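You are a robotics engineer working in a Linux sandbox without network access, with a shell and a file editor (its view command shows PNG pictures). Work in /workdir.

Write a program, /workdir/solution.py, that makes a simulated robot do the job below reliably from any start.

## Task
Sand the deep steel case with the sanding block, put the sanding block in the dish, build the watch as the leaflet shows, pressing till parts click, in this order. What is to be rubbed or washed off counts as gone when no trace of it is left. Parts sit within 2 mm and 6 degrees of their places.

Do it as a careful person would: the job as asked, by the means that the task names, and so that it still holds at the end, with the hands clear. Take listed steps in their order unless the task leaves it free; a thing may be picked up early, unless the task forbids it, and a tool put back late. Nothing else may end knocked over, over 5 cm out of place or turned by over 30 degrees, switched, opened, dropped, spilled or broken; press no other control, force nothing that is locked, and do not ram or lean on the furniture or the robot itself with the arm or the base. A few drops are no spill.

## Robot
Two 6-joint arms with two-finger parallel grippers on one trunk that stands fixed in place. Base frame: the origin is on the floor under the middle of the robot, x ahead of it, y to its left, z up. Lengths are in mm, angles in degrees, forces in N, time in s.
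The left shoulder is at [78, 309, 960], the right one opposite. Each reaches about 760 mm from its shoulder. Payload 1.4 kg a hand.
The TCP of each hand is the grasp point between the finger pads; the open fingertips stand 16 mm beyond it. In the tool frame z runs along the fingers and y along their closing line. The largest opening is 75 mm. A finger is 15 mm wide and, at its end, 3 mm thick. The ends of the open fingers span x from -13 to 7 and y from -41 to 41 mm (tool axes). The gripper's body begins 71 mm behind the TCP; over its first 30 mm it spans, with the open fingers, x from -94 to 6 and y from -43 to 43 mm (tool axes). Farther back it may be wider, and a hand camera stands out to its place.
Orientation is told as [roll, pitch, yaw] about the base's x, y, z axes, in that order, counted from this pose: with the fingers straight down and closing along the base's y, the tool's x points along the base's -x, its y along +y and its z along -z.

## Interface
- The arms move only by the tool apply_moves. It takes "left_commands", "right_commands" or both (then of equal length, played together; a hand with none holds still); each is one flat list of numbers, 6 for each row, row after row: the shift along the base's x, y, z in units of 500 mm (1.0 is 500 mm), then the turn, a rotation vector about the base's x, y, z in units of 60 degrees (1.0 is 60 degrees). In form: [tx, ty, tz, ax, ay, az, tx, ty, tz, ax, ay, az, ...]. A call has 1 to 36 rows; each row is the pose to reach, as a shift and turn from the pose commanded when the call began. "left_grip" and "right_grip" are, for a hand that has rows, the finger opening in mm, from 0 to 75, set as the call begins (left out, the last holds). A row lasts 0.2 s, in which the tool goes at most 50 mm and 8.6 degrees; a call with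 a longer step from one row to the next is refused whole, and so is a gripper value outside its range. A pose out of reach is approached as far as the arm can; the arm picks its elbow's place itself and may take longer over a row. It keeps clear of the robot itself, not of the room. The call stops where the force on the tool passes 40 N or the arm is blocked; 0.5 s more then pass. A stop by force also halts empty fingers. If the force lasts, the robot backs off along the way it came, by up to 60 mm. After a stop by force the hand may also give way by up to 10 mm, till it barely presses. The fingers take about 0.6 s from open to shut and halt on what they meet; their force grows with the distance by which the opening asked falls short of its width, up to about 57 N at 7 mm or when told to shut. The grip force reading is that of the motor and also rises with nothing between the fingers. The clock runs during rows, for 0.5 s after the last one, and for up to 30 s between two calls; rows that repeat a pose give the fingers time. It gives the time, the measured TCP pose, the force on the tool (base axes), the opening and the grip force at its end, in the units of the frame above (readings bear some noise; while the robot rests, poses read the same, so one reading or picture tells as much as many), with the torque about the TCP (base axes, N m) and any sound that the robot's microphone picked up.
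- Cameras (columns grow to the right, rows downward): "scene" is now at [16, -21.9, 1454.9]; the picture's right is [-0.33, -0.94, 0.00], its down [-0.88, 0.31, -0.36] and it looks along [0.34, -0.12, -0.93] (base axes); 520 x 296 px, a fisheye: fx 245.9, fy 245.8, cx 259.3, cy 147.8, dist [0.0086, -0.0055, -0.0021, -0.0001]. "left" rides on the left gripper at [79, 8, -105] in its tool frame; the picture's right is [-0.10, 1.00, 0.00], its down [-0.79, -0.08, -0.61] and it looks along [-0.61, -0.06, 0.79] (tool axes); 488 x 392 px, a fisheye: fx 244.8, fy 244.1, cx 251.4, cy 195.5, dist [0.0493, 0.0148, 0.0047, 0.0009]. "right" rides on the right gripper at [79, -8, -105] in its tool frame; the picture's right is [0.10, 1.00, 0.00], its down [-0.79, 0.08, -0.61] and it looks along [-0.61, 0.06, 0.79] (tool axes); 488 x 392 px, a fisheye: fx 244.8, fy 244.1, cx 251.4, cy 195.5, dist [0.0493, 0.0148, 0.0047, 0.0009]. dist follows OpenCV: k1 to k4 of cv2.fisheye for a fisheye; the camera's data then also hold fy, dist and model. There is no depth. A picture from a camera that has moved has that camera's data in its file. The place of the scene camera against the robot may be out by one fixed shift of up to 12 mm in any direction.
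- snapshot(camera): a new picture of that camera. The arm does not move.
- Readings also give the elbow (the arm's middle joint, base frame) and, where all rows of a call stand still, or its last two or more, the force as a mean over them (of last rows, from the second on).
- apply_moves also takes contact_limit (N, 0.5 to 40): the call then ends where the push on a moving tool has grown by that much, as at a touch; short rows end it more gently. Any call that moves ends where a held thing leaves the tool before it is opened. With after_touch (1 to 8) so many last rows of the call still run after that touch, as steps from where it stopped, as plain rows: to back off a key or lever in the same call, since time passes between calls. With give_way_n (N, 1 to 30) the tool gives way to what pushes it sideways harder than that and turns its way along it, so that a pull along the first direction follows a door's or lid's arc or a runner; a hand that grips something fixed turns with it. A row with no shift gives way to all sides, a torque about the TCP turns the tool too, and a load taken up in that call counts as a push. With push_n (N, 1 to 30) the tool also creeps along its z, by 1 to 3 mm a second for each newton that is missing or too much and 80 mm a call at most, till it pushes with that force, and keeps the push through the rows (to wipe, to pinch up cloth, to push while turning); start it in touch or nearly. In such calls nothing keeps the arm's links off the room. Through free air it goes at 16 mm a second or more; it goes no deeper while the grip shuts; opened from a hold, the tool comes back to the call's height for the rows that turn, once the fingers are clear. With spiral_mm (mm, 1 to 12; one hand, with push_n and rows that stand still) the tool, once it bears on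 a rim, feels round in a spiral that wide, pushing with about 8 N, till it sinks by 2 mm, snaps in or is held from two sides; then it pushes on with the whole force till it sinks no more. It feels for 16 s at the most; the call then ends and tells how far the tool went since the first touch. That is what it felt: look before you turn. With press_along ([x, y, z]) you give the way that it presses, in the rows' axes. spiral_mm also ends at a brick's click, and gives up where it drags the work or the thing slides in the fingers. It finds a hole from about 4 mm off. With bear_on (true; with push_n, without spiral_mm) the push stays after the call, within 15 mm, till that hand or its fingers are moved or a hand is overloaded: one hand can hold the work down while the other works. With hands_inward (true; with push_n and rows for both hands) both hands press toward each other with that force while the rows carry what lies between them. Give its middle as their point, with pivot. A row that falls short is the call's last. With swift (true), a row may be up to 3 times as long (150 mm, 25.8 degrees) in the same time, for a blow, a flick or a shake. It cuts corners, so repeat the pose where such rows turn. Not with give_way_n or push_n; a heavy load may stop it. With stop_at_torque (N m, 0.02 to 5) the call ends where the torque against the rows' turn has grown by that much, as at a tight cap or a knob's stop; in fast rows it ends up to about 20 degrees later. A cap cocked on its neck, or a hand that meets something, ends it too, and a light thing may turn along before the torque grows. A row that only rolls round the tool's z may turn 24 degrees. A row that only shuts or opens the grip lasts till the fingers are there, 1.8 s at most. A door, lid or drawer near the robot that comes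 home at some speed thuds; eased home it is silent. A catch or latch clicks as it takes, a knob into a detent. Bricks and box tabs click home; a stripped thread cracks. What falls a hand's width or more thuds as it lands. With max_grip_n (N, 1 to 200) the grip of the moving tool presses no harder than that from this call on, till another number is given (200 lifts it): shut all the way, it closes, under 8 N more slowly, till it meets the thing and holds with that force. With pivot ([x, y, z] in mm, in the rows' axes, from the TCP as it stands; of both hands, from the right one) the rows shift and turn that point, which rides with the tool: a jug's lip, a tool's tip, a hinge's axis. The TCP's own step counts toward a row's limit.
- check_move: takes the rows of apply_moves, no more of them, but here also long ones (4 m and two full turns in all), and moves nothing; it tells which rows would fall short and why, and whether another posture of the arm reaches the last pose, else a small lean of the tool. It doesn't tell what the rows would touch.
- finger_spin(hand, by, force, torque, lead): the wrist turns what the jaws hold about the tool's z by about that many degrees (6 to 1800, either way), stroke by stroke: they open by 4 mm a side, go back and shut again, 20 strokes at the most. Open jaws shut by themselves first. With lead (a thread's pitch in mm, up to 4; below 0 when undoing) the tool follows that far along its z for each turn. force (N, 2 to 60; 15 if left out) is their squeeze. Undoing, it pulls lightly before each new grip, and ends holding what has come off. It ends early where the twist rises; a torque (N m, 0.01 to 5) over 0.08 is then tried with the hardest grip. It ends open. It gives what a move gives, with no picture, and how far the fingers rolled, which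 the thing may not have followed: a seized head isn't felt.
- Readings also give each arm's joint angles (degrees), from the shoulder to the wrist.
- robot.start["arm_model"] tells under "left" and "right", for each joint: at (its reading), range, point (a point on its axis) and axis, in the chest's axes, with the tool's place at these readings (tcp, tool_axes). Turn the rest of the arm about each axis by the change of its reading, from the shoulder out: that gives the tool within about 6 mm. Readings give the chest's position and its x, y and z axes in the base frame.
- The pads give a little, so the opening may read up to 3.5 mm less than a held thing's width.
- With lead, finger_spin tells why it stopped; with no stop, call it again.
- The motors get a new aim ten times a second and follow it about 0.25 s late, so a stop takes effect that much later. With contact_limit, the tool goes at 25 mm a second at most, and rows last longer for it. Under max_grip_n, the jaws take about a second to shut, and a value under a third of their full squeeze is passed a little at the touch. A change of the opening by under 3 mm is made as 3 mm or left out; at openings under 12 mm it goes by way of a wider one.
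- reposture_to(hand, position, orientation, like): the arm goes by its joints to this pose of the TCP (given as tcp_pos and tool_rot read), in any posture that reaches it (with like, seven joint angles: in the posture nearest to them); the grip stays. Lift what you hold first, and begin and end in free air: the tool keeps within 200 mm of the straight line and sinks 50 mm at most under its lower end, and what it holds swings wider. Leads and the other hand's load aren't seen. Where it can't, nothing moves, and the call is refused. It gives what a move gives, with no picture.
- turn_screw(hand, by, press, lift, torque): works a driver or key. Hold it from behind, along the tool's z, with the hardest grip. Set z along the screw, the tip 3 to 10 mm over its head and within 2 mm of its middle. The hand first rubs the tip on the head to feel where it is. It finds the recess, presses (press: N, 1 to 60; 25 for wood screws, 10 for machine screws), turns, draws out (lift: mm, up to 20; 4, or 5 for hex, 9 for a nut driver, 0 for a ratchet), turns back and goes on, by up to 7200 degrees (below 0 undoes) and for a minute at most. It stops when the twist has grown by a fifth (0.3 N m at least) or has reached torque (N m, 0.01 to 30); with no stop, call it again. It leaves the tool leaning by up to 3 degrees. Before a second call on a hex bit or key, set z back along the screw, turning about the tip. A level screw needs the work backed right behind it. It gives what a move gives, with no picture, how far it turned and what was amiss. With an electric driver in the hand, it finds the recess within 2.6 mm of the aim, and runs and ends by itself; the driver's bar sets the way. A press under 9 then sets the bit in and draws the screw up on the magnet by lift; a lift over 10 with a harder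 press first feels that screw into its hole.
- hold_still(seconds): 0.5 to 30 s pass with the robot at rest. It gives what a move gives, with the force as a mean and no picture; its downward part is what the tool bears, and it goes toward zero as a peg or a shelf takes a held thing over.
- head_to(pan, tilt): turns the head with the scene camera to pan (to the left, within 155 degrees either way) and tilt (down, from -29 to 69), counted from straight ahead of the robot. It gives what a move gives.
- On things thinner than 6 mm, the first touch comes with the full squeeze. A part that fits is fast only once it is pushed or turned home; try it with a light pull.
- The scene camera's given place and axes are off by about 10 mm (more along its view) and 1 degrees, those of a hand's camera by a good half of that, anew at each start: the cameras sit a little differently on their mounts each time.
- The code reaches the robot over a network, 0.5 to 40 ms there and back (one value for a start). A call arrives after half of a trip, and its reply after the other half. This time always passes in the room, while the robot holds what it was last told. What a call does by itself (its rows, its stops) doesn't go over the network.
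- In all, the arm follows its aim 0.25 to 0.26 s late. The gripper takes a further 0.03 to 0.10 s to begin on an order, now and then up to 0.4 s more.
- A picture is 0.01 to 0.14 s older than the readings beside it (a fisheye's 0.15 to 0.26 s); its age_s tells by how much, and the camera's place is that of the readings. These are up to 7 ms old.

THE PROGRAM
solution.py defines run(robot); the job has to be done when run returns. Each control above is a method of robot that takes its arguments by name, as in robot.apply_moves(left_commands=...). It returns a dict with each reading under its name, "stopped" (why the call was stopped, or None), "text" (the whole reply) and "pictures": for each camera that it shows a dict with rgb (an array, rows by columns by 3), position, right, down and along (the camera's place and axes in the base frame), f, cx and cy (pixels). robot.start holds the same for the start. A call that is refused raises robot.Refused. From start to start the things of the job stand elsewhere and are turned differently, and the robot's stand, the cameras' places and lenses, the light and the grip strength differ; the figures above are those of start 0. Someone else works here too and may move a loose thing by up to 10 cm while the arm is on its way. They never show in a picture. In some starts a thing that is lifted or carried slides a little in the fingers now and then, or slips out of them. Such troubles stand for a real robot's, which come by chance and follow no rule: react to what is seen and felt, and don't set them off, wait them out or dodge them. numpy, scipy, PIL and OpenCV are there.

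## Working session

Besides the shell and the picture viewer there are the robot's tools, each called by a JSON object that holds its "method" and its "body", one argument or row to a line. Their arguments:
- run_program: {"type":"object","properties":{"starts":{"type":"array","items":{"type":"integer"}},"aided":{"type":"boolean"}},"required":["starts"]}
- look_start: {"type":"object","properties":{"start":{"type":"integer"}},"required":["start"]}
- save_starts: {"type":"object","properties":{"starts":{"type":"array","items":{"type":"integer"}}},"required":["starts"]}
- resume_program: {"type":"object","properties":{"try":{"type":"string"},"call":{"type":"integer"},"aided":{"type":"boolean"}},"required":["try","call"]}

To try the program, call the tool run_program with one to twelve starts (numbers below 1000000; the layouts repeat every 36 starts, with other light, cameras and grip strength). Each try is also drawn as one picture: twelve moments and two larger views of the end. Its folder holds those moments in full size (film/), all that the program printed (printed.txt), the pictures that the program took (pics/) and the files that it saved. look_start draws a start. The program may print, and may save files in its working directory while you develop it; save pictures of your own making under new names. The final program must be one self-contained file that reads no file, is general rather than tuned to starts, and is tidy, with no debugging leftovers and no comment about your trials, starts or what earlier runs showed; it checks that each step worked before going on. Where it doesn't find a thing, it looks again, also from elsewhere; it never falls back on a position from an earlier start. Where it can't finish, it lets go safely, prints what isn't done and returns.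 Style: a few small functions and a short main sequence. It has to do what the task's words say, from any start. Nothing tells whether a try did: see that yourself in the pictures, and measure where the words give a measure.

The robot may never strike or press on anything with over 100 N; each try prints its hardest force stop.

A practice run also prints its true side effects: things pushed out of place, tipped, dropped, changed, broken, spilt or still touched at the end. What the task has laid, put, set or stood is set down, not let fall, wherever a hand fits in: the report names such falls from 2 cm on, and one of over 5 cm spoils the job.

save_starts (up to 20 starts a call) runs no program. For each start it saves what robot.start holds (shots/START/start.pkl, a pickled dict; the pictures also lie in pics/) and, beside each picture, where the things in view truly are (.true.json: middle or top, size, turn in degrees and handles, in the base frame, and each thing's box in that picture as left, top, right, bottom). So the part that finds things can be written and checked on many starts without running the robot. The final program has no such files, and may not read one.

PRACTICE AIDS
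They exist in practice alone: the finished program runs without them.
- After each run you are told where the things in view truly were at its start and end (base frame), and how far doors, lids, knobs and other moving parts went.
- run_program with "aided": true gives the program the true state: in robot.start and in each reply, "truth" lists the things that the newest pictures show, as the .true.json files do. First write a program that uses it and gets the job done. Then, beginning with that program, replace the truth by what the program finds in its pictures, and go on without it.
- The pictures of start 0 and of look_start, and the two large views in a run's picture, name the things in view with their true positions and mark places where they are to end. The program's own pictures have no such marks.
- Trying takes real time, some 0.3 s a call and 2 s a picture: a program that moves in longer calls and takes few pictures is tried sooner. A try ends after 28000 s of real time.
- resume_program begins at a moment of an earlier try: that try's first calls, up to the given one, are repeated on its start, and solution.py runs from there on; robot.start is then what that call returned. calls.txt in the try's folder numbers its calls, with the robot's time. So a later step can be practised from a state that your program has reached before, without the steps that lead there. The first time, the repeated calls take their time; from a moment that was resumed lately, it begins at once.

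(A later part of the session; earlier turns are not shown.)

```bash
cd /workdir; cat src/10_geometry.py src/20_shapes.py src/25_things.py
```

```text
"""Sands the watch case, puts the sanding block in the dish and builds the watch."""
from functools import cached_property

import cv2
import numpy as np
from numpy.linalg import inv, norm
from scipy.ndimage import gaussian_filter1d
from scipy.spatial.transform import Rotation

# ------------------------------------------------------------------ frames (4x4; mm and degrees)

UP = np.array([0.0, 0.0, 1.0])
FINGERS_DOWN = np.diag([-1.0, 1.0, -1.0])
TABLE = 740.0  # the level that each arm's readings are tied to when it looks at the holder


class Trouble(Exception):
    """A step did not work."""


def frame(rot=np.eye(3), pos=(0, 0, 0)):
    pose = np.eye(4)
    pose[:3, :3], pose[:3, 3] = rot, pos
    return pose


def turn(vector):
    return Rotation.from_rotvec(vector, degrees=True).as_matrix()


def turn_of(pose):
    return Rotation.from_matrix(pose[..., :3, :3]).as_rotvec(degrees=True)


def at(x=0.0, y=0.0, z=0.0, yaw=0.0):
    return frame(turn([0, 0, yaw]), (x, y, z))


def yaw_of(pose):
    """Taken from the y axis, so that a tool's yaw does not depend on its lean."""
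    return np.degrees(np.arctan2(-pose[..., 0, 1], pose[..., 1, 1]))


def tilt_of(pose):
    return np.degrees(np.arccos(np.clip(pose[2, 2], -1, 1)))


def levelled(pose, z=None):
    return at(pose[0, 3], pose[1, 3], pose[2, 3] if z is None else z, yaw_of(pose))


def carry(pose, points):
    return np.asarray(points, float) @ pose[:3, :3].T + pose[:3, 3]


def wrap(angle):
    return (angle + 180) % 360 - 180


def apart(a, b):
    """Distance of two frames, seen from above."""
    return norm(a[:2, 3] - b[:2, 3])


def between(start, end, share):
    return frame(turn(share * turn_of(end @ inv(start))) @ start[:3, :3],
                 start[:3, 3] + share * (end[:3, 3] - start[:3, 3]))


def rect(x0, x1, y0, y1):
    return np.array([[x0, y0], [x1, y0], [x1, y1], [x0, y1]], float)


def rounded(half_x, half_y, radius, steps=5):
    angles = np.radians([90 * (corner + share) for corner in range(4) for share in np.linspace(0, 1, steps)])
    centres = np.repeat([[1, 1], [-1, 1], [-1, -1], [1, -1]], steps, 0) * [half_x - radius, half_y - radius]
    return centres + radius * np.c_[np.cos(angles), np.sin(angles)]


def disc(radius, x=0.0, y=0.0, sides=48):
    angles = np.arange(sides) * 2 * np.pi / sides
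    return [x, y] + radius / np.cos(np.pi / sides) * np.c_[np.cos(angles), np.sin(angles)]


# ------------------------------------------------------------------ shapes

# How the colour changes from outside an edge to inside it
YELLOW, WOOD, BLUE, WHITE = (.5, .5, -1), (.7, 0, -.7), (-.8, 0, .4), (0, .2, .6)
LIGHT, DARK, PLATE, LEATHER = (.33, .33, .33), (-.33, -.33, -.33), (0, 0, -1), (0, -.6, -.4)
STEEL, LUG, CHINA, GOLD, EITHER = (-.5, -.5, 1), (-.3, -.3, 1), (.7, .2, -.3), (.6, .4, -.2), (0, 0, 0)
VEIL = (130, 135, 130)  # not a change, but the colour that the glass draws its background to


def prism_edges(outline, foot, top, rim=None, crease=None, base=None, gap=2.5):
    """Samples of a prism's top outline, of its top edges seen from the front and of its foot.

    Each row holds a point, its tangent, two normals (the edge shows where just one of them faces
    the camera), the way out and the colour change.
    """
    rows = []
    for start, end in zip(outline, np.roll(outline, -1, 0)):
        along = np.r_[(end - start) / norm(end - start), 0]
        out = np.cross(along, UP)
        count = max(1, round(norm(end - start) / gap))
        for share in (np.arange(count) + .5) / count:
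            point = start + share * (end - start)
            kinds = ((top, UP, out, out + UP, rim), (top, UP, -out, out, crease), (foot, out, -UP, out - UP, base))
            rows += [[*point, z, *along, *one, *other, *way, *colour]
                     for z, one, other, way, colour in kinds if colour]
    return np.reshape(rows, (-1, 18))


def flat_edges(outline, z, colour, gap=2.5):
    """Samples of an outline that is drawn on a level face."""
    return prism_edges(outline, z, z, colour, colour, gap=gap)


class Prism:
    """A convex solid, given by its outline (counterclockwise) and heights, and the edges it shows."""

    def __init__(self, outline, foot, top, *colours, **options):
        self.edges = prism_edges(outline, foot, top, *colours, **options)
        self.corners = np.array([[*point, z] for point in outline for z in (foot, top)])
        out = (np.roll(outline, -1, 0) - outline) @ [[0, -1], [1, 0]]
        out /= norm(out, axis=1)[:, None]
        self.normals = np.vstack([UP, -UP, np.c_[out, np.zeros(len(out))]])
        self.offsets = np.r_[top, -foot, (out * outline).sum(1)]

    def hides(self, points, eye, grow):
        """Which points have this solid between them and the eye."""
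        height = points @ self.normals.T - self.offsets - grow
        rate = (eye - points) @ self.normals.T
        cross = -height / np.where(abs(rate) < 1e-9, 1e-9, rate)
        enter = np.where(rate < 0, cross, 0).max(1, initial=0)
        return enter < np.where(rate >= 0, cross, 1).min(1, initial=1)


def spots(outline, gap=5):
    """Points along an outline."""
    return prism_edges(outline, 0, 0, EITHER, gap=gap)[:, :2]


class Thing:
    """A rigid thing. Its frame lies in its foot; pose is None until it is found.

    It is searched at these yaws by its looks: (material, outline) pairs at the given height. The
    material lies along each outline but the last, which runs around the thing and is free of it.
    """

    def __init__(self, name, solids, marks=(), looks=(), height=0.0, yaws=(0,), levels=(0,), pitches=(0,)):
        self.name, self.solids = name, solids
        self.edges = np.vstack([solid.edges for solid in solids] + list(marks))
        self.corners = np.reshape([corner for solid in solids for corner in solid.corners], (-1, 3))
        self.looks = [(material, spots(outline)) for material, outline in looks]
        self.height, self.yaws, self.levels, self.pitches = height, yaws, levels, pitches
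        self.pose = None

    @property
    def middle(self):
        return carry(self.pose, (self.corners.min(0) + self.corners.max(0)) / 2)


class Part(Thing):
    """A thing to be gripped, with this width and force, at one of its grips (frames for the fingertips).

    The fingers may sink so far below a grip. A part of the watch is let go at its seat on the case.
    """

    def __init__(self, *shape, width, grips, force=15, sink=0.0, seat=None, **search):
        super().__init__(*shape, **search)
        self.width, self.grips, self.force, self.sink, self.seat = width, grips, force, sink, seat


CASE_FOOT, RIM = 21.7, 11.3  # how high the holder bears the case, and the case's own height
DISH_FLOOR = 4
PEDESTALS = [at(x, y, 17) for x in (-35, 35) for y in (-28, 28)]
HALF_TURN, FULL_TURN = range(0, 180, 6), range(0, 360, 6)


def side_grips(height, places):
    return [at(x, 0, height, yaw) for x in places for yaw in (0, 180)]


def mirrored(half):
    return np.array([(x, -y) for x, y in half] + [(x, y) for x, y in half[::-1] if y], float)


def make_holder():
    """The holder has the case's middle as its origin; x points to the crown and y to twelve o'clock."""
    return Thing("holder", [
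        Prism(rect(-32.2, 30.4, -144.1, 104.5), 0, 6.8, PLATE, LIGHT, gap=4),
        Prism(rect(-24.8, 24.8, -22.7, 22.7), 6.8, 21.4, YELLOW, LIGHT, YELLOW),
        Prism(rect(-5.4, 5.4, -138.1, 98.2), 6.8, 21.6, YELLOW, LIGHT),
        *(Prism(disc(2.6, x, y, 8), 21.4, 28.5) for x in (-17.5, 17.5) for y in (-16.5, 16.5))],
        looks=[("yellow", rect(-2, 2, -130, -35)), ("yellow", rect(-2, 2, 35, 90)), ("yellow", rect(-45, 18, -150, 110))],
        height=19, yaws=range(-45, 46, 3))


def make_case():
    ring = disc(1, sides=12)
    wall = [Prism(np.array([18.4 * a, 20.8 * a, 20.8 * b, 18.4 * b]), 0, RIM) for a, b in zip(ring, np.roll(ring, -1, 0))]
    lugs = [rect(*sorted((10.9 * x, 13.6 * x)), *sorted((17 * y, 29.6 * y))) for x in (1, -1) for y in (1, -1)]
    return Thing("case", [Prism(disc(19, sides=12), 0, 2.6), *wall, Prism(rect(21, 26.5, -2.5, 2.5), 2, 7),
                          *(Prism(lug, 1, 5.4) for lug in lugs)],
                 [prism_edges(disc(21.4), 2.4, 9.3, None, None, STEEL), *(flat_edges(lug, 5.4, LUG, 1.3) for lug in lugs)])


def make_trays():
    board = Thing("parts board", [Prism(rect(-67.6, 67.6, -60, 60), 0, 7.6, WOOD, LIGHT, gap=3),
                                  *(Prism(disc(14, *place[:2, 3], 16), 7.6, 17) for place in PEDESTALS)],
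                  looks=[("wood", rect(-62, 62, -54, 54)), ("wood", rect(-76, 76, -69, 69))], height=7, yaws=HALF_TURN)
    rest = Thing("strap rest", [Prism(rect(-59.7, 59.7, -44.7, 44.7), 0, 8.5, WOOD, LIGHT, gap=3),
                                Prism(rect(-42, 42, -38, 38), 8.5, 17)],
                 looks=[("wood", rect(-54, 54, -39, 39)), ("wood", rect(-68, 68, -54, 54))], height=8, yaws=HALF_TURN)
    walls = [rect(-45, 45, y, y + 4) for y in (-40, 36)] + [rect(x, x + 4, -40, 40) for x in (-45, 41)]
    dish = Thing("dish", [Prism(rounded(44, 39, 17), 0, DISH_FLOOR), *(Prism(wall, DISH_FLOOR, 14) for wall in walls)],
                 [prism_edges(rounded(44.8, 39.4, 17), 0, 15.4, CHINA)],
                 [("white", rounded(39, 34, 14)), ("white", rounded(56, 51, 24))], 13, HALF_TURN)
    return board, rest, dish


def make_block():
    return Part("sanding block", [Prism(rect(-21.3, 21.3, -12.3, 12.3), 0, 22, PLATE)],
                [flat_edges(rect(-17.3, 17.3, -6.8, 6.8), 22, YELLOW, 1.5)],
                [("yellow", rect(-14, 14, -4, 4)), ("dark", rect(-20, 20, -11, 11)), ("yellow", rect(-23, 23, -13, 13))],
                22, HALF_TURN, width=24.5, grips=side_grips(6, [0]), force=200)


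def make_round_parts():
    def part(name, solids, marks, material, radius, height, width, grip, seat):
        looks = [(material, disc(radius, sides=16)), (material, disc(radius + 7.5, sides=16))]
        return Part(name, solids, marks, looks, height, range(0, 360, 90), (0, 17), width=width,
                    grips=[at(z=grip, yaw=yaw) for yaw in range(0, 360, 15)], seat=at(z=seat))

    return (part("movement ring", [Prism(disc(18.7), 0, 4.1, WHITE, WHITE)], [flat_edges(disc(14.35)[::-1], 4.1, WHITE)],
                 "white", 16.5, 4, 36.5, .8, RIM + 1),
            part("dial", [Prism(disc(18.05), 5.2, 6.35, BLUE, BLUE), Prism(disc(13, sides=16), 0, 5.2)], [],
                 "blue", 16, 6, 36, 2.8, RIM - 1.3),
            part("glass", [Prism(disc(20.35), 1.4, 3.7, VEIL, None, VEIL)], [], "glass", 17, 3, 39, .8, RIM),
            part("bezel", [Prism(disc(22.7), 0, 6.3, EITHER)], [flat_edges(disc(18.75)[::-1], 6.8, GOLD)],
                 "wood", 20.5, 6, 45.5, 2.2, RIM - .5))


def make_straps():
    """A strap has the end that goes between the lugs as its origin, and x along it."""
    def strap(name, half, length, marks, places, side):
        looks = [("leather", rect(20, 50, -4, 4)), ("leather", rect(3, length - 3, -5, 5)),
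                 ("leather", rect(-7, length + 9, -16, 16))]
        return Part(name, [Prism(mirrored(half), 0, 3.6, LEATHER, None, LEATHER, gap=2)], marks, looks, 3, FULL_TURN,
                    (0, 17), (0, -16, 16), width=19, grips=side_grips(1.5, places), force=12, sink=4,
                    seat=at(0, 22.8 * side, 0, 90 * side))

    buckle = [prism_edges(rect(69, 85, -11.5, 11.5), 0, 2.6, EITHER, gap=1.5),
              *(flat_edges(rect(71, 83.3, y, y + 9)[::-1], 2.6, EITHER, 1.5) for y in (-9.8, .8))]
    tail = [(0, 10), (100.5, 9.3), (106.5, 7.7), (111.5, 4.5), (113.5, 0)]
    return (strap("buckle strap", [(0, 10), (70, 9)], 70, buckle, [27, 37, 46], 1),
            strap("tail strap", tail, 110, [], [35, 50, 65, 80], -1))
```

```bash
cd /workdir; cat src/30_view.py src/35_search.py
```

```text
# ------------------------------------------------------------------ pictures

TABLE_COLOUR = np.array([130.0, 152.0, 182.0])  # pictures are balanced so that the table looks like this
# Each material's log(red / green), log(blue / green) and log(green), and how much these vary
MATERIALS = {"table": ((-.13, .16, 5.0), (.04, .05, .35)), "yellow": ((.02, -.7, 5.3), (.08, .2, .4)),
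             "dark": ((-.03, .05, 4.4), (.04, .07, .3)), "wood": ((.13, -.2, 5.0), (.05, .07, .35)),
             "leather": ((.16, -.02, 4.35), (.06, .06, .3)), "white": ((-.03, .03, 5.45), (.04, .05, .2)),
             "blue": ((-.3, .45, 4.4), (.11, .13, .35)), "glass": ((.02, -.07, 5.0), (.04, .05, .15))}


def colour_balance(views):
    """The gain that gives the table, the bluest of the large things in view, its colour."""
    colours = np.vstack([view.picture["rgb"][view.hidden == 0][::7] for view in views]) + 1.0
    colours = colours[colours.sum(1) > 200]
    blueness = (colours[:, 2] - colours[:, 0]) / colours.sum(1)
    return TABLE_COLOUR / np.median(colours[blueness > np.percentile(blueness, 85)], 0)


def camera_pose(picture):
    left, _, right = np.linalg.svd(np.array([picture["right"], picture["down"], picture["along"]]).T)
    return frame(left @ right, picture["position"])


class View:
    """A fisheye picture with the camera's pose in the room."""

    def __init__(self, picture, pose, balance=1.0, angles=None):
        self.picture, self.pose, self.balance, self.angles = picture, pose, balance, angles
        self.hidden = (cv2.blur(picture["rgb"].max(2), (5, 5)) < 4).astype(np.uint8)
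        self.hidden = cv2.dilate(self.hidden, np.ones((9, 9)))

    @cached_property
    def rgb(self):
        return (self.picture["rgb"] * self.balance).astype(np.float32)

    @cached_property
    def materials(self):
        """For each material, how likely each pixel is of it."""
        red, green, blue = np.log(cv2.GaussianBlur(self.rgb, (0, 0), .6) + 8).transpose(2, 0, 1)
        colour = np.dstack([red - green, blue - green, green])
        likeness = np.array([(1 + (((colour - mean) / spread) ** 2).sum(2) / 4) ** -3
                             for mean, spread in MATERIALS.values()], np.float32)
        return dict(zip(MATERIALS, likeness / (likeness.sum(0) + .004)))

    def project(self, points):
        lens, local = self.picture, carry(inv(self.pose), points)
        radius = np.hypot(local[..., 0], local[..., 1]) + 1e-12
        angle = np.arctan2(radius, local[..., 2])
        scale = angle * np.polyval([*lens["dist"][::-1], 1], angle ** 2) / radius
        return local[..., :2] * scale[..., None] * [lens["f"], lens["fy"]] + [lens["cx"], lens["cy"]]

    def hide(self, corners):
        hull = cv2.convexHull(np.round(self.project(corners)).astype(np.int32))
        cv2.fillConvexPoly(self.hidden, hull, 1)
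        cv2.polylines(self.hidden, [hull], True, 1, 4)

    def shows(self, pixels):
        column, row = np.moveaxis(np.round(pixels).astype(int), -1, 0)
        rows, columns = self.hidden.shape
        inside = (column > 3) & (column < columns - 4) & (row > 3) & (row < rows - 4)
        return inside & (self.hidden[row * inside, column * inside] == 0)

    def sharpness(self, points):
        """How many pixels a square millimetre of a level face covers there."""
        sight = self.pose[:3, 3] - points
        return self.shows(self.project(points)) * self.picture["f"] ** 2 * sight[..., 2] / norm(sight, axis=-1) ** 3

    def sample(self, pixels, image=None):
        return cv2.remap(self.rgb if image is None else image, pixels.astype(np.float32), None, cv2.INTER_CUBIC,
                         borderMode=cv2.BORDER_REPLICATE)

    def visible_edges(self, thing, pose, others):
        """The thing's edge samples that the camera can see, and how many it could see at best."""
        eye = carry(inv(pose), self.pose[:3, 3])
        sight = thing.edges[:, :3] - eye
        edges = thing.edges[(thing.edges[:, 6:9] * sight).sum(1) * (thing.edges[:, 9:12] * sight).sum(1) < 0]
        for solid in thing.solids:
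            edges = edges[~solid.hides(edges[:, :3], eye, -.4)]
        possible = len(edges)
        edges = edges[self.shows(self.project(carry(pose, edges[:, :3])))]
        for other in others:
            back = inv(other.pose)
            for solid in other.solids:
                edges = edges[~solid.hides(carry(back @ pose, edges[:, :3]), carry(back, self.pose[:3, 3]), -.3)]
        return edges, possible

    def trace(self, edges, pose, reach):
        """Looks for each edge sample within so many pixels: gives its place, normal and strength."""
        points = carry(pose, edges[:, :3])
        pixels = self.project(points)
        along, out = (self.project(points + .1 * edges[:, k:k + 3] @ pose[:3, :3].T) - pixels for k in (3, 12))
        along /= norm(along, axis=1)[:, None] + 1e-12
        normal = along[:, ::-1] * [1, -1]
        normal *= np.sign((out * normal).sum(1))[:, None]
        steps = np.arange(-reach - 1.5, reach + 1.6, .5)
        line = pixels[:, None] + steps[:, None] * normal[:, None]
        profile = np.mean([self.sample(line + side * along[:, None]) for side in (-1.3, 0, 1.3)], 0)
        change = -2 * gaussian_filter1d(profile, 1.0, axis=1, order=1, mode="nearest")
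        colour = edges[:, None, 15:]
        veiled = (colour - profile) / (norm(colour - profile, axis=2, keepdims=True) + 10)
        expected = np.where(colour.max(2, keepdims=True) > 2, veiled, colour)
        score = np.where(colour.any(2), (change * expected).sum(2), norm(change, axis=2) / 1.7)
        peaks = np.maximum(score, 0) * (score >= np.roll(score, 1, 1)) * (score > np.roll(score, -1, 1))
        best = 2 + np.argmax((np.sqrt(peaks) * np.exp(-.5 * (steps / reach) ** 2))[:, 2:-2], 1)
        rows = np.arange(len(best))
        before, peak, after = (score[rows, best + k] for k in (-1, 0, 1))
        fine = np.clip(.5 * (before - after) / np.minimum(before - 2 * peak + after, -1e-6), -1, 1)
        return pixels + (steps[best] + .5 * fine)[:, None] * normal, normal, peaks[rows, best]

    def fit(self, thing, guess, spread, reaches=(5, 3, 2, 2), others=()):
        """Fits the thing's edges; spread is the doubt of the guess (shifts, then turns, in its axes).

        Gives the pose and the share of the edges that were found there.
        """
        state, doubt = np.zeros(6), np.array(spread, float) ** -2

        def pose(values):
            return guess @ frame(turn(values[3:]), values[:3])

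        def misses(values):
            return ((self.project(carry(pose(values), edges[:, :3])) - pixels) * normal).sum(1)

        for reach in reaches:
            edges, possible = self.visible_edges(thing, pose(state), others)
            if len(edges) < 6:
                return guess, 0.0
            pixels, normal, strength = self.trace(edges, pose(state), reach)
            for _ in range(4):
                miss = misses(state)
                slope = np.array([misses(state + 1e-3 * unit) - miss for unit in np.eye(6)]) * 1e3
                weight = np.clip(strength / 8, 0, 1) ** 2 / (1 + (4 * miss / reach) ** 2) ** 2 * 4 / reach ** 2
                state -= np.linalg.solve(slope * weight @ slope.T + np.diag(doubt),
                                         slope @ (weight * miss) + doubt * state)
        found = (abs(misses(state)) < .8) & (strength > 3)
        return pose(state), found.sum() / max(len(found), .35 * possible)



# ------------------------------------------------------------------ searching

CELL = 2.0
GRID = np.stack(np.meshgrid(np.arange(100, 800, CELL), np.arange(-650, 550, CELL), indexing="ij"), -1)


def cells(points):
    """Indices of the map's cells under these points."""
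    index = np.clip((points[..., :2] - GRID[0, 0]) / CELL + .5, 0, np.subtract(GRID.shape[:2], 1)).astype(int)
    return index[..., 0], index[..., 1]


def material_maps(views, z, materials):
    """Maps of how likely each material is at this height, mostly from the view that shows a place best."""
    points = np.dstack([GRID, np.full(GRID.shape[:2], z)])
    weights = [view.sharpness(points) ** 3 for view in views]
    pixels = [view.project(points) for view in views]
    return {material: (sum(weight * view.sample(where, view.materials[material])
                           for view, weight, where in zip(views, weights, pixels)) + 3e-5) / (sum(weights) + 1e-4)
            for material in materials}


def likely_poses(views, thing, z, count):
    """The poses at this height where the colours are most like the thing's, with their scores."""
    maps = material_maps(views, z + thing.height, {material for material, _ in thing.looks})
    material, points = thing.looks[0]
    starts = GRID[maps[material] > .5]
    starts, found = starts[::len(starts) // 4000 + 1], []
    for yaw in thing.yaws:
        spin = turn([0, 0, yaw])[:2, :2].T
        origins = starts - points[0] @ spin
        shares = [maps[material][cells(origins[:, None] + spots @ spin)].mean(1) for material, spots in thing.looks]
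        found.append(np.c_[origins, np.full(len(origins), yaw), np.prod(shares[:-1], 0) * (1 - shares[-1]) ** 2])
    found, best = np.vstack(found), []
    while len(best) < count and found[:, 3].max(initial=0) > .1:
        x, y, yaw, score = found[found[:, 3].argmax()]
        best.append((at(x, y, z, yaw), score))
        turned = abs(wrap(found[:, 2] - yaw)) * (len(thing.yaws) > 4)
        found = found[(norm(found[:, :2] - [x, y], axis=1) > 12) | (turned > 20)]
    return best


def best_view(views, thing, pose):
    points = carry(pose, thing.edges[::5, :3])
    return max(views, key=lambda view: np.sqrt(view.sharpness(points).clip(0)).mean() * np.mean(view.sharpness(points) > 0) ** 2)


def likeness(view, thing, pose):
    """How well the colours at this pose agree with the thing's looks."""
    shares = []
    for material, points in thing.looks[:-1]:
        pixels = view.project(carry(pose, np.c_[points, np.full(len(points), thing.height)]))
        shown = view.shows(pixels)
        shares.append(view.sample(pixels[None], view.materials[material])[0, shown].sum() / max(shown.sum(), 3))
    return np.prod(np.clip(shares, 0, 1)) ** (1 / len(shares))


def turned_to_twelve(view, pose):
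    """The dial's pose with y toward twelve o'clock, from its hands at ten past ten and its ring of numerals."""
    def brightness(marks):
        radius, angle, z = np.transpose(marks)
        angles = np.radians(yaws[:, None] + angle)
        pixels = view.project(carry(pose, np.dstack([radius * np.cos(angles), radius * np.sin(angles), z + 0 * angles])))
        shown = view.shows(pixels)
        return (view.sample(pixels)[..., 0] * shown).sum(1) / np.maximum(shown.sum(1), 1)

    yaws = np.arange(0, 360, .5)
    hands = brightness([(radius, angle, 7) for radius in range(3, 10) for angle in (32, 146)])
    numerals = brightness([(radius, angle, 6.35) for radius in (11.7, 12.7, 13.7) for angle in range(0, 360, 30)])
    return pose @ at(yaw=yaws[np.argmax(gaussian_filter1d(hands + 3 * numerals, 4, mode="wrap"))])


def turned_to_lugs(view, case, pose):
    """The case's pose turned to where its lugs show best; this needs a view along them."""
    def contrast(yaw):
        outside, inside = (view.sample(view.project(carry(pose @ at(yaw=yaw), lugs[:, :3] + side * lugs[:, 12:15]))[None])[0]
                           for side in (.6, -.6))
        change = ((inside - outside) * LUG).sum(1)
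        return (change / np.sqrt(abs(change) + 4)).sum()

    lugs = view.visible_edges(case, pose, ())[0]
    lugs = lugs[norm(lugs[:, :2], axis=1) > 23] * np.r_[np.ones(14), 0, np.ones(3)]
    if len(lugs) < 10:
        return pose
    yaws = np.arange(-12, 12.1, .5)
    return pose @ at(yaw=yaws[np.argmax(gaussian_filter1d([contrast(yaw) for yaw in yaws], 2))])
```

```bash
cd /workdir; cat src/40_arm.py src/50_bench.py src/60_plan.py
```

```text
# ------------------------------------------------------------------ the arms

JOINTS = [0, 1, 3, 4, 5, 6]  # the third reading is no joint on these arms
STIFFNESS = np.array([80, 80, 80, 10, 10, 10.0])  # N m a radian
SAG = np.array([0, -.18, .12, -.39, 0, 0])  # degrees that a joint gives for each mm that a degree lifts the tool
CRUISE = TABLE + 46  # nothing but the leaflets stands this high


def fingertips(yaw, lean):
    """The tool's pose with its fingertips' lowest corner at the origin; lean points them away from the camera."""
    corner, inset = np.interp(lean, [-8, 8], [-5.5, 6.5]), np.interp(lean, [-25, -8, 8, 30], [-1, -3, 3, 1.5])
    tool = frame(turn([0, -lean, 0]) @ FINGERS_DOWN) @ at(-corner, 0, -16)
    return at(yaw=yaw) @ at(-inset) @ tool


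def finger_outline(width):
    """The fingers' outline as the hand camera sees it, in the tool's frame."""
    rows, sight = [], np.array([-.5, 0, .86])
    lines = (((6.5, 2.62, 16), (6.5, 7.39, -10.86), (0, 1, 0), 12), ((6.5, .3, 16), (6.5, 2.3, 16), (0, 0, 1), 4),
             ((6.5, 7.39, -10.86), (6.65, 15.12, -30), (0, 1, 0), 20), ((6.5, 0, 16), (-5.57, 0, 16), (0, -1, 0), 5),
             ((-5.57, 0, 16), (-30, .68, -12), (0, -1, 0), 20))
    for side in ([1, 1, 1], [1, -1, 1]):
        for start, end, out, count in lines:
            start, end = (np.add(point, [0, width / 2, 0]) * side for point in (start, end))
            rows += [[*(start + share * (end - start)), *(end - start) / norm(end - start), *sight, *-sight,
                      *np.multiply(out, side), *DARK] for share in (np.arange(count) + .5) / count]
    return Thing("fingers", [], [np.array(rows)])


def hand_hulls(width):
    """Corners of the convex pieces of the hand: two for each finger, the body and the camera."""
    tip = [(x, y, 16) for x in (6.5, -5.6) for y in (0, 2.6)]
    middle = [(x, y, -11) for x in (6.5, -30) for y in (0, 7.4)]
    root = [(7, 0, -56), (7, 27, -56), (-60, 0, -40), (-60, 20, -50)]
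    fingers = [np.add(piece, [0, width / 2, 0]) * [1, side, 1]
               for side in (1, -1) for piece in (tip + middle, middle + root)]
    body = [(x, y, z) for x in (-94, -45, 8) for y in (-66, 0, 66) for z in (-60, -100)]
    camera = [(x, y, z) for x in (65, 101) for y in (-28, 28) for z in (-92, -125)]
    return [*fingers, np.array(body, float), np.array(camera, float)]


class Chain:
    """An arm's kinematics; each method takes any number of poses at once."""

    def __init__(self, model, chest):
        self.home, self.limits = np.array(model["at"])[JOINTS], np.array(model["range"])[JOINTS]
        self.axes = np.array(model["axis"])[JOINTS]
        self.axes /= norm(self.axes, axis=1)[:, None]
        self.points = np.array(model["point"])[JOINTS] + chest
        left, _, right = np.linalg.svd(np.array(model["tool_axes"]).T)
        self.tool = frame(left @ right, np.add(model["tcp"], chest))

    def forward(self, angles):
        """The tool's pose and how it changes with each joint (mm and degrees a degree)."""
        pose = np.broadcast_to(np.eye(4), (*angles.shape[:-1], 4, 4))
        axes, points = [], []
        for k, (axis, point) in enumerate(zip(self.axes, self.points)):
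            axes.append(pose[..., :3, :3] @ axis)
            points.append(pose[..., :3, :3] @ point + pose[..., :3, 3])
            cross = np.zeros((4, 4))
            cross[:3, :3], cross[:3, 3] = np.cross(np.eye(3), axis), np.cross(point, axis)
            angle = np.radians(angles[..., k] - self.home[k])[..., None, None]
            pose = pose @ (np.eye(4) + np.sin(angle) * cross + (1 - np.cos(angle)) * cross @ cross)
        pose = pose @ self.tool
        rates = [np.concatenate([np.radians(np.cross(axis, pose[..., :3, 3] - point)), axis], -1)
                 for axis, point in zip(axes, points)]
        return pose, np.stack(rates, -1)

    def bearing(self, pose):
        return np.degrees(np.arctan2(pose[..., 1, 3] - self.points[0, 1], pose[..., 0, 3] - self.points[0, 0]))

    def solve(self, pose):
        """Joint angles for a pose; far beyond the limits where it is out of reach."""
        swing = self.bearing(pose) - self.bearing(self.tool)
        angles = np.broadcast_to([0, 50, 60, 60, 90, 0.0], (*pose.shape[:-2], 6)).copy()
        angles[..., 0] = wrap(self.home[0] + swing * self.axes[0, 2])
        angles[..., 5] = wrap(self.home[5] + (yaw_of(pose) - yaw_of(self.tool) - swing) * self.axes[5, 2])
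        for _ in range(14):
            now, rates = self.forward(angles)
            miss = np.concatenate([pose[..., :3, 3] - now[..., :3, 3], turn_of(pose @ inv(now))], -1)
            step = np.linalg.solve(rates + 1e-9 * np.eye(6), miss[..., None])[..., 0]
            angles += step * 20 / np.maximum(abs(step).max(-1, keepdims=True), 20)
        return np.where(abs(miss).max(-1, keepdims=True) < .05, angles, 999)

    def room(self, angles):
        """Degrees to the nearest limit or to a nearly straight elbow."""
        return np.minimum(angles - self.limits[:, 0] - [0, 0, 10, 0, 0, 0], self.limits[:, 1] - angles).min(-1)


class Arm:
    """One arm. Its joints are read with offsets and its place with a shift; looks at known things tell both."""

    def __init__(self, robot, side):
        self.robot, self.side = robot, side
        self.chain = Chain(robot.start["arm_model"][side], np.array(robot.start["chest position"]))
        self.errors = np.array([0, -2.1, 1.2, .8, 0, 0, 6, 0, -3])
        self.doubt = np.diag([1.5, .7, .7, 2.5, 2.5, 3, 20, 20, 10]) ** 2
        self.balance, self.tied, self.heard = 1.0, False, ""
        self.load = self.held = None  # the thing in the fingers, and its pose in the tool's frame
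        self.note(robot.start)
        self.aim = self.read
        self.mount = self.find_mount(robot.start["pictures"][side])

    def find_mount(self, picture):
        """Where the camera truly sits on the hand, from the outline of the fingers."""
        given = inv(self.read) @ camera_pose(picture)
        view, fingers = View(picture, given), finger_outline(self.width)
        fits = [view.fit(fingers, at(*shift), (4, 4, 4, .5, .5, .5), (16, 12, 8, 5, 3, 2))
                for shift in (np.zeros(3), *6 * np.eye(3), *-6 * np.eye(3))]
        return inv(max(fits, key=lambda fit: fit[1])[0]) @ given

    def note(self, reply):
        rot = Rotation.from_euler("xyz", reply[self.side + "_tool_rot"], degrees=True).as_matrix()
        self.read = frame(rot @ FINGERS_DOWN, reply[self.side + "_tcp_pos"])
        self.angles = self.chain.solve(self.read)
        if self.angles[0] == 999:
            self.angles = np.array(reply[self.side + "_joint angles"])[JOINTS]
        self.width = reply[self.side + "_grip_width"]
        self.heard += "".join(line for line in reply["text"].splitlines() if line.startswith("heard"))

    def sag(self, angles):
        return SAG * self.chain.forward(angles)[1][..., 2, :]

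    def truly(self, angles, errors):
        """Where the tool truly is at these readings of the joints."""
        pose = self.chain.forward(angles + errors[..., :6] + self.sag(angles))[0]
        pose[..., :3, 3] += errors[..., 6:]
        return pose

    def joints(self, pose):
        """What the joints read when the tool truly is at this pose."""
        angles = self.chain.solve(at(*-self.errors[6:]) @ pose) - self.errors[:6]
        return angles - self.sag(angles - self.sag(angles))

    @property
    def pose(self):
        return self.truly(self.angles, self.errors)

    def look(self):
        picture = self.robot.snapshot(camera=self.side)["pictures"][self.side]
        view = View(picture, self.pose @ self.mount, self.balance, self.angles)
        for hull in hand_hulls(self.width)[:-1]:
            view.hide(carry(self.pose, hull))
        return view

    def anchor(self, view, seen, known, fixed=True):
        """Learns from a thing seen elsewhere than it is known to be; of a loose one only the level is known."""
        trials = self.errors + 1e-2 * np.vstack([np.zeros(9), np.eye(9)])
        gaps = inv(known) @ self.truly(view.angles, trials) @ self.mount @ inv(view.pose) @ seen
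        misses = np.c_[gaps[:, :3, 3], turn_of(gaps)]
        rates = (misses[1:] - misses[0]).T * 1e2
        noise = np.array([.15, .15, .2, .15, .25, .1] if fixed else [99, 99, .3, .3, .3, 99])
        noise *= max(norm(view.pose[:3, 3] - seen[:3, 3]) / 170, 1) ** 2
        self.doubt += np.diag([.1, .1, .1, .2, .2, .2, .3, .3, .3]) ** 2
        gain = self.doubt @ rates.T @ inv(rates @ self.doubt @ rates.T + np.diag(noise ** 2))
        self.errors = self.errors - gain @ misses[0]
        self.doubt -= gain @ rates @ self.doubt
        self.place(view)

    def place(self, view):
        view.pose = self.truly(view.angles, self.errors) @ self.mount

    def play(self, aims, step=45, opening=None, **options):
        """Commands these poses (as the motors read them) at up to step mm a row; tells whether all were run."""
        if opening is not None:
            options[self.side + "_grip"] = float(np.clip(opening, 0, 75))
        path = []
        for start, end in zip([self.aim, *aims], aims):
            count = int(max(norm(end[:3, 3] - start[:3, 3]) / step, norm(turn_of(end @ inv(start))) / 8)) + 1
            path += [between(start, end, (k + 1) / count) for k in range(count)]
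        for first in range(0, len(path), 36):
            rows = path[first:first + 36]
            options[self.side + "_commands"] = [
                float(number) for aim in rows
                for number in (*(aim[:3, 3] - self.aim[:3, 3]) / 500, *turn_of(aim @ inv(self.aim)) / 60)]
            reply = self.robot.apply_moves(**options)
            self.note(reply)
            stopped = reply["stopped"] or "out of reach" in reply["text"]
            self.aim = self.read if stopped else rows[-1]
            if self.load and self.width < self.load.width - 6:
                lost, self.load = self.load, None
                lost.pose = levelled(self.pose @ self.held, TABLE)
                raise Trouble(f"the {lost.name} slipped out")
            if stopped:
                return False
        return True

    def rise(self, by, step=12):
        return self.play([at(z=by) @ self.aim] * 2, step)

    def grip(self, opening, rows=4, **options):
        return self.play([self.aim] * rows, opening=opening, **options)

    def lowest(self, poses):
        """The height of the lowest point of the fingertips and the load, at these tool poses."""
        points = [(0, 0, 16), *(carry(self.held, self.load.corners) if self.load else ())]
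        return (poses[..., 2, :3] @ np.transpose(points)).min(-1) + poses[..., 2, 3]

    def travel(self, pose, opening=None):
        """Rises over the things on the table and swings by the joints to a pose, or to over it."""
        if self.lowest(self.pose) < CRUISE - 5:
            self.rise(CRUISE - self.lowest(self.pose))
        goal = self.joints(at(z=max(CRUISE - self.lowest(pose), 0)) @ pose)
        if self.chain.room(goal) < -8:
            raise Trouble(f"the {self.side} arm can't reach")
        rows = int(1.6 * norm((goal - self.angles) / [3, 3, 3, 5, 5, 5])) + 2
        shares = np.sin(np.arange(rows + 1) / rows * np.pi / 2) ** 2
        path = self.chain.forward(self.angles + shares[:, None] * (goal - self.angles))[0]
        path[:, 2, 3] += np.interp(shares, [0, 1], self.lowest(path[[0, -1]])) - self.lowest(path)
        if not self.play([*path[1:], path[-1]], opening=opening):
            raise Trouble(f"the {self.side} arm was stopped on its way")
        if norm(self.aim[:3, 3] - self.read[:3, 3]) > 7:
            self.aim = self.read

    def park(self):
        pose = at(260, 420 * np.sign(self.chain.points[0, 1]), TABLE + 180) @ fingertips(0, 0)
        if apart(self.pose, pose) > 40:
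            self.travel(pose)

    def arrive(self, pose):
        """Comes down on a pose with all joints moving, and makes up for the lag that they show on the way."""
        angles = self.joints(pose)
        starts = self.joints(np.array([frame(turn([*tilt, 0]) @ pose[:3, :3], pose[:3, 3] + 19 * UP)
                                       for tilt in disc(4, sides=12)]))
        best = np.argmax(np.minimum(abs(starts - angles).min(1), self.chain.room(starts) + 3))
        start, end = self.chain.forward(np.array([starts[best], angles]))[0]
        self.play([start, start, *[between(start, end, .6)] * 2], 8)
        lag = frame((self.aim @ inv(self.read))[:3, :3] @ end[:3, :3], end[:3, 3] + self.aim[:3, 3] - self.read[:3, 3])
        self.play([lag] * 2, 3)

    def straining(self, angles, force, point):
        """The aim at which the soft joints, held at these angles, put just this force on a point of the tool."""
        pose, rates = self.chain.forward(angles)
        moment = np.cross(pose[..., :3, :3] @ point, force)
        torques = (np.concatenate([np.degrees(force), moment], -1)[..., None] * rates).sum(-2)
        return self.chain.forward(angles + np.degrees(torques / 1000 / STIFFNESS))[0]


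# ------------------------------------------------------------------ what lies where

FOUND = .4  # the score from which a thing counts as seen


class Bench:
    """The arms, the things and the bare places of the table."""

    def __init__(self, robot):
        self.arms = [Arm(robot, side) for side in ("left", "right")]
        self.holder, self.case, self.block = make_holder(), make_case(), make_block()
        self.board, self.rest, self.dish = make_trays()
        self.ring, self.dial, self.glass, self.bezel = self.round_parts = make_round_parts()
        self.buckle, self.tail = make_straps()
        self.loose = [self.board, self.rest, self.dish, self.block, self.tail, self.buckle, *self.round_parts]
        self.things = [self.holder, self.case, *self.loose]
        self.bare = np.zeros(GRID.shape[:2], np.uint8)
        self.active = None

    def use(self, arm):
        if arm is not self.active:
            self.arms[arm is self.arms[0]].park()
            self.active = arm

    def holding(self, thing):
        return next((arm for arm in self.arms if arm.load is thing), None)

    def others(self, thing):
        return [other for other in self.things if other is not thing and other.pose is not None]

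    def look(self, arm):
        """Takes a picture, ties the arm to the holder if that shows, and notes where the table is bare."""
        view = arm.look()
        if not arm.tied:
            arm.balance = view.balance = colour_balance([view])
        self.tie(arm, view)
        if arm.load:
            self.watch_load(view, arm)
        if arm.tied:
            points = np.dstack([GRID, np.full(GRID.shape[:2], TABLE)])
            bare = (view.sharpness(points) > .1) & (view.sample(view.project(points), view.materials["table"]) > .5)
            self.bare |= cv2.morphologyEx(bare.astype(np.uint8), cv2.MORPH_OPEN, np.ones((4, 4)))
        return view

    def tie(self, arm, view):
        """The holder is fixed, level and square to the table: it shows how the arm's readings are off."""
        holder = self.holder
        guesses = [holder.pose] if arm.tied else [pose for pose, _ in likely_poses([view], holder, TABLE, 4)]
        if arm.load:
            arm.load.pose = arm.pose @ arm.held
        seen, quality = max((view.fit(holder, guess, (10, 10, 10, 3, 3, 3), (14, 8, 5, 3, 2, 2), self.others(holder))
                             for guess in guesses), key=lambda fit: fit[1], default=(None, 0))
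        if quality < .62 or view.shows(view.project(carry(seen, holder.edges[:, :3]))).mean() < .55:
            return
        if holder.pose is None:
            holder.pose = at(*seen[:2, 3], TABLE, 15 * round(yaw_of(seen) / 15))
            self.case.pose = holder.pose @ at(z=CASE_FOOT)
        arm.anchor(view, seen, holder.pose)
        arm.tied = True

    def supports(self, thing):
        """Places of known level that a round part may lie on."""
        if thing not in self.round_parts:
            return []
        pedestals = [] if self.board.pose is None else [self.board.pose @ place for place in PEDESTALS]
        return pedestals + [self.case.pose @ thing.seat]

    def fit(self, view, thing, guess, reaches=(8, 5, 3, 2, 2)):
        """A loose thing's score and pose in this view."""
        spread = (6, 6, 6, 6, 12, 5) if len(thing.pitches) > 1 else (6, 6, 4, 1.5, 1.5, 5)
        for support in self.supports(thing):
            if apart(support, guess) < 12:
                guess, spread = support @ levelled(inv(support) @ guess, 0), (4, 4, .3, .2, .2, .01)
        pose, quality = view.fit(thing, guess, spread, reaches, self.others(thing))
        if thing is self.dial:
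            pose = turned_to_twelve(view, pose)
        middle = carry(pose, thing.corners.mean(0))
        if any(other.looks[0][0] == thing.looks[0][0] and norm((other.middle - middle)[:2]) < 25
               for other in self.others(thing) if other.looks):
            return 0.0, pose
        return quality * np.sqrt(likeness(view, thing, pose)), pose

    def detect(self, views, thing, anywhere=True):
        """Looks for a thing in these views, near its last place or anywhere; tells whether it shows."""
        guesses = [] if thing.pose is None else [thing.pose]
        if anywhere:
            poses = [pose for level in thing.levels for pose, _ in likely_poses(views, thing, TABLE + level, 4)]
            middle = at(*thing.corners.mean(0))
            guesses += [pose @ middle @ frame(turn([0, pitch, 0])) @ inv(middle) for pose in poses for pitch in thing.pitches]
            guesses += self.supports(thing)
        score, pose = max((self.fit(best_view(views, thing, guess), thing, guess) for guess in guesses),
                          key=lambda fit: fit[0], default=(0, None))
        if score > FOUND:
            thing.pose = pose
        return score > FOUND

    def refresh(self, view, thing):
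        """Sets the poses of a thing and its neighbours anew from a close view; tells whether the thing shows."""
        def neighbours(things):
            for other in things:
                if other is not thing and other.pose is not None and norm(other.middle - thing.middle) < 120:
                    self.detect([view], other, anywhere=False)

        neighbours(self.loose[:3])
        if not self.detect([view], thing):
            return False
        neighbours(self.loose[3:])
        return True

    def watch_load(self, view, arm):
        """Measures how the thing sits in the fingers."""
        thing = arm.load
        thing.pose = arm.pose @ arm.held
        pose, quality = view.fit(thing, thing.pose, (2.5, 2.5, 1.2, 2.5, 2.5, 2), (8, 5, 3, 2, 2), self.others(thing))
        if quality > .3:
            thing.pose = turned_to_twelve(view, pose) if thing is self.dial else pose
            arm.held = inv(arm.pose) @ thing.pose

    def watch_case(self, view):
        """Measures how the case is turned in the holder, if the view is one along its lugs."""
        x, y = carry(inv(self.holder.pose), view.pose[:3, 3])[:2]
        if abs(y) > 1.7 * abs(x) and abs(y) > 55:
            self.case.pose = turned_to_lugs(view, self.case, self.holder.pose @ at(z=CASE_FOOT))

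    def heights(self, skip):
        """Two maps of heights over the table: of the known things, and of what else may stand there."""
        known, covered = np.zeros(self.bare.shape, np.float32), self.bare.copy()
        for thing in self.others(None):
            for solid in thing.solids:
                corners, mask = carry(thing.pose, solid.corners), np.zeros_like(self.bare)
                outline = np.round((corners[:, 1::-1] - GRID[0, 0, ::-1]) / CELL * 16).astype(np.int32)
                cv2.fillConvexPoly(mask, cv2.convexHull(outline), 1, shift=4)
                covered |= mask
                if thing is not skip:
                    known = np.maximum(known, mask * np.float32(corners[:, 2].max() - TABLE))
        depth = CELL * cv2.distanceTransform(1 - covered, cv2.DIST_L2, 5)
        behind = np.inf if self.holder.pose is None else self.holder.pose[0, 3] + 60
        return known, np.clip(2.3 * (depth - 3), 0, np.where(GRID[..., 0] > behind, 270, 26))


# ------------------------------------------------------------------ planning

LEANS = (-15, -6, 2, 8, 14, 20, 25, 30, 35, 39)
RELAY = 9  # what it costs to set a thing down and take it anew


def hand_points(width):
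    """Points on the hand that meet the things on the table first."""
    hulls = hand_hulls(width)
    lower = [tips + share * (middles - tips) for hull in hulls[0:4:2] for tips, middles in [(hull[:4], hull[4:])]
             for share in (0, .1, .2, .35, .55, .8)]
    return np.vstack([*lower, *((points[:2] + points[2:]) / 2 for points in lower), *hulls[1:]])


def pose_costs(arm, poses, width, heights):
    """What speaks against each of these tool poses; infinite where it is out of reach or meets something."""
    flat = poses.reshape(-1, 4, 4)
    costs = np.full(len(flat), np.inf)
    room = arm.chain.room(arm.joints(flat))
    near = np.flatnonzero(room > 3)
    if len(near):
        room = np.minimum(room[near], 5 + arm.chain.room(arm.joints(at(z=35) @ flat[near])))
        points = (flat[near] @ np.c_[hand_points(width), np.ones(len(hand_points(width)))].T).transpose(0, 2, 1)
        known, unknown = heights
        hit, close, doubtful, tall = (
            (layer[cells(points)] + TABLE - points[..., 2]).max(1).clip(0) for layer in
            (known, cv2.dilate(known, np.ones((5, 5))), unknown, np.where(unknown > 26, unknown + 10, 0)))
        lean = -np.degrees(np.arcsin(flat[near, 2, 0]))
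        cost = ((lean - 8) / 12) ** 2 + 5 * np.clip(1 - room / 18, 0, 1) ** 2 + .2 * close + .6 * hit + .1 * doubtful
        costs[near] = np.where((room > 0) & (hit < 7) & (tall < 3), cost, np.inf)
    return costs.reshape(poses.shape[:-2])


def cheapest(bench, poses, width, extra=0.0, skip=None, arms=None):
    """The arm and the tool pose that serve best; an arm that is at work is liked better."""
    heights = bench.heights(skip)
    costs = np.array([pose_costs(arm, poses, width, heights) + extra + .7 * (arm is not bench.active)
                      for arm in arms or bench.arms])
    arm, index = np.unravel_index(costs.argmin(), costs.shape)
    if costs.min() == np.inf:
        raise Trouble("no arm gets there")
    return (arms or bench.arms)[arm], index


def free_spots(bench, thing):
    """A few poses for each yaw where the thing has room on the bare table before the holder."""
    clear = CELL * cv2.distanceTransform(bench.bare & (bench.heights(thing)[0] == 0), cv2.DIST_L2, 5)
    middles = GRID[::10, ::10].reshape(-1, 2)
    middles = middles[(middles[:, 0] < bench.holder.pose[0, 3] - 50) & (abs(middles[:, 1]) < 260)]
    points, spots = np.vstack([points for _, points in thing.looks]), []
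    for yaw in range(0, 360, 30):
        pose = at(0, 0, TABLE, yaw) @ at(*-thing.corners.mean(0)[:2])
        room = clear[cells(middles[:, None] + points @ pose[:2, :2].T + pose[:2, 3])].min(1)
        order = np.argsort(norm(middles - [340, 0], axis=1) - 6 * np.minimum(room, 25))
        spots += [at(*middles[k]) @ pose for k in order[room[order] > 8][:25:8]]
    return np.array(spots)


def route(bench, thing, places, extra=0.0, then=None):
    """The arm, its hold (the tool's pose on the thing) and the index of the place to go for.

    Where no hold serves both ends, a free spot to change the hold at is given instead of the index.
    A hold that also serves for one of the places in then is liked better.
    """
    def costs(arm, poses, holds):
        return pose_costs(arm, poses[:, None] @ holds, thing.width + 9, heights)

    def best(goals, toll):
        choices = [(np.inf, None, None, None)]
        for arm, (holds, first) in starts.items():
            total = first + costs(arm, goals, holds) + np.reshape(toll, (-1, 1))
            goal, hold = np.unravel_index(total.argmin(), total.shape)
            choices.append((total.min(), arm, holds[hold], goal))
        return min(choices, key=lambda choice: choice[0])

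    heights = bench.heights(thing)
    every = np.array([grip @ fingertips(0, lean) for grip in thing.grips for lean in LEANS])
    starts = {arm: (inv(arm.held)[None], np.zeros(1)) for arm in bench.arms if arm.load is thing}
    for arm in [] if starts else bench.arms:
        first = costs(arm, thing.pose[None], every)[0] + .7 * (arm is not bench.active)
        first += .5 * (norm(turn_of(inv(arm.pose) @ thing.pose @ every), axis=1) > 4)
        if then is not None:
            first += np.minimum(costs(arm, then, every).min(0), RELAY)
        if first.min() < np.inf:
            keep = np.argsort(first)[:min(90, np.isfinite(first).sum())]
            starts[arm] = every[keep], first[keep]
    cost, arm, hold, index = best(places, extra)
    spots = free_spots(bench, thing) if cost > RELAY + 3 else []
    if len(spots):
        onward = np.min([(costs(arm, spots, every) + (costs(arm, places, every) + np.reshape(extra, (-1, 1))).min(0)).min(1)
                         for arm in bench.arms], 0)
        relay = best(spots, onward + RELAY)
        if relay[0] < cost:
            return relay[1], relay[2], spots[relay[3]]
    if cost == np.inf:
        raise Trouble(f"no hold on the {thing.name} serves")
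    return arm, hold, int(index)
```

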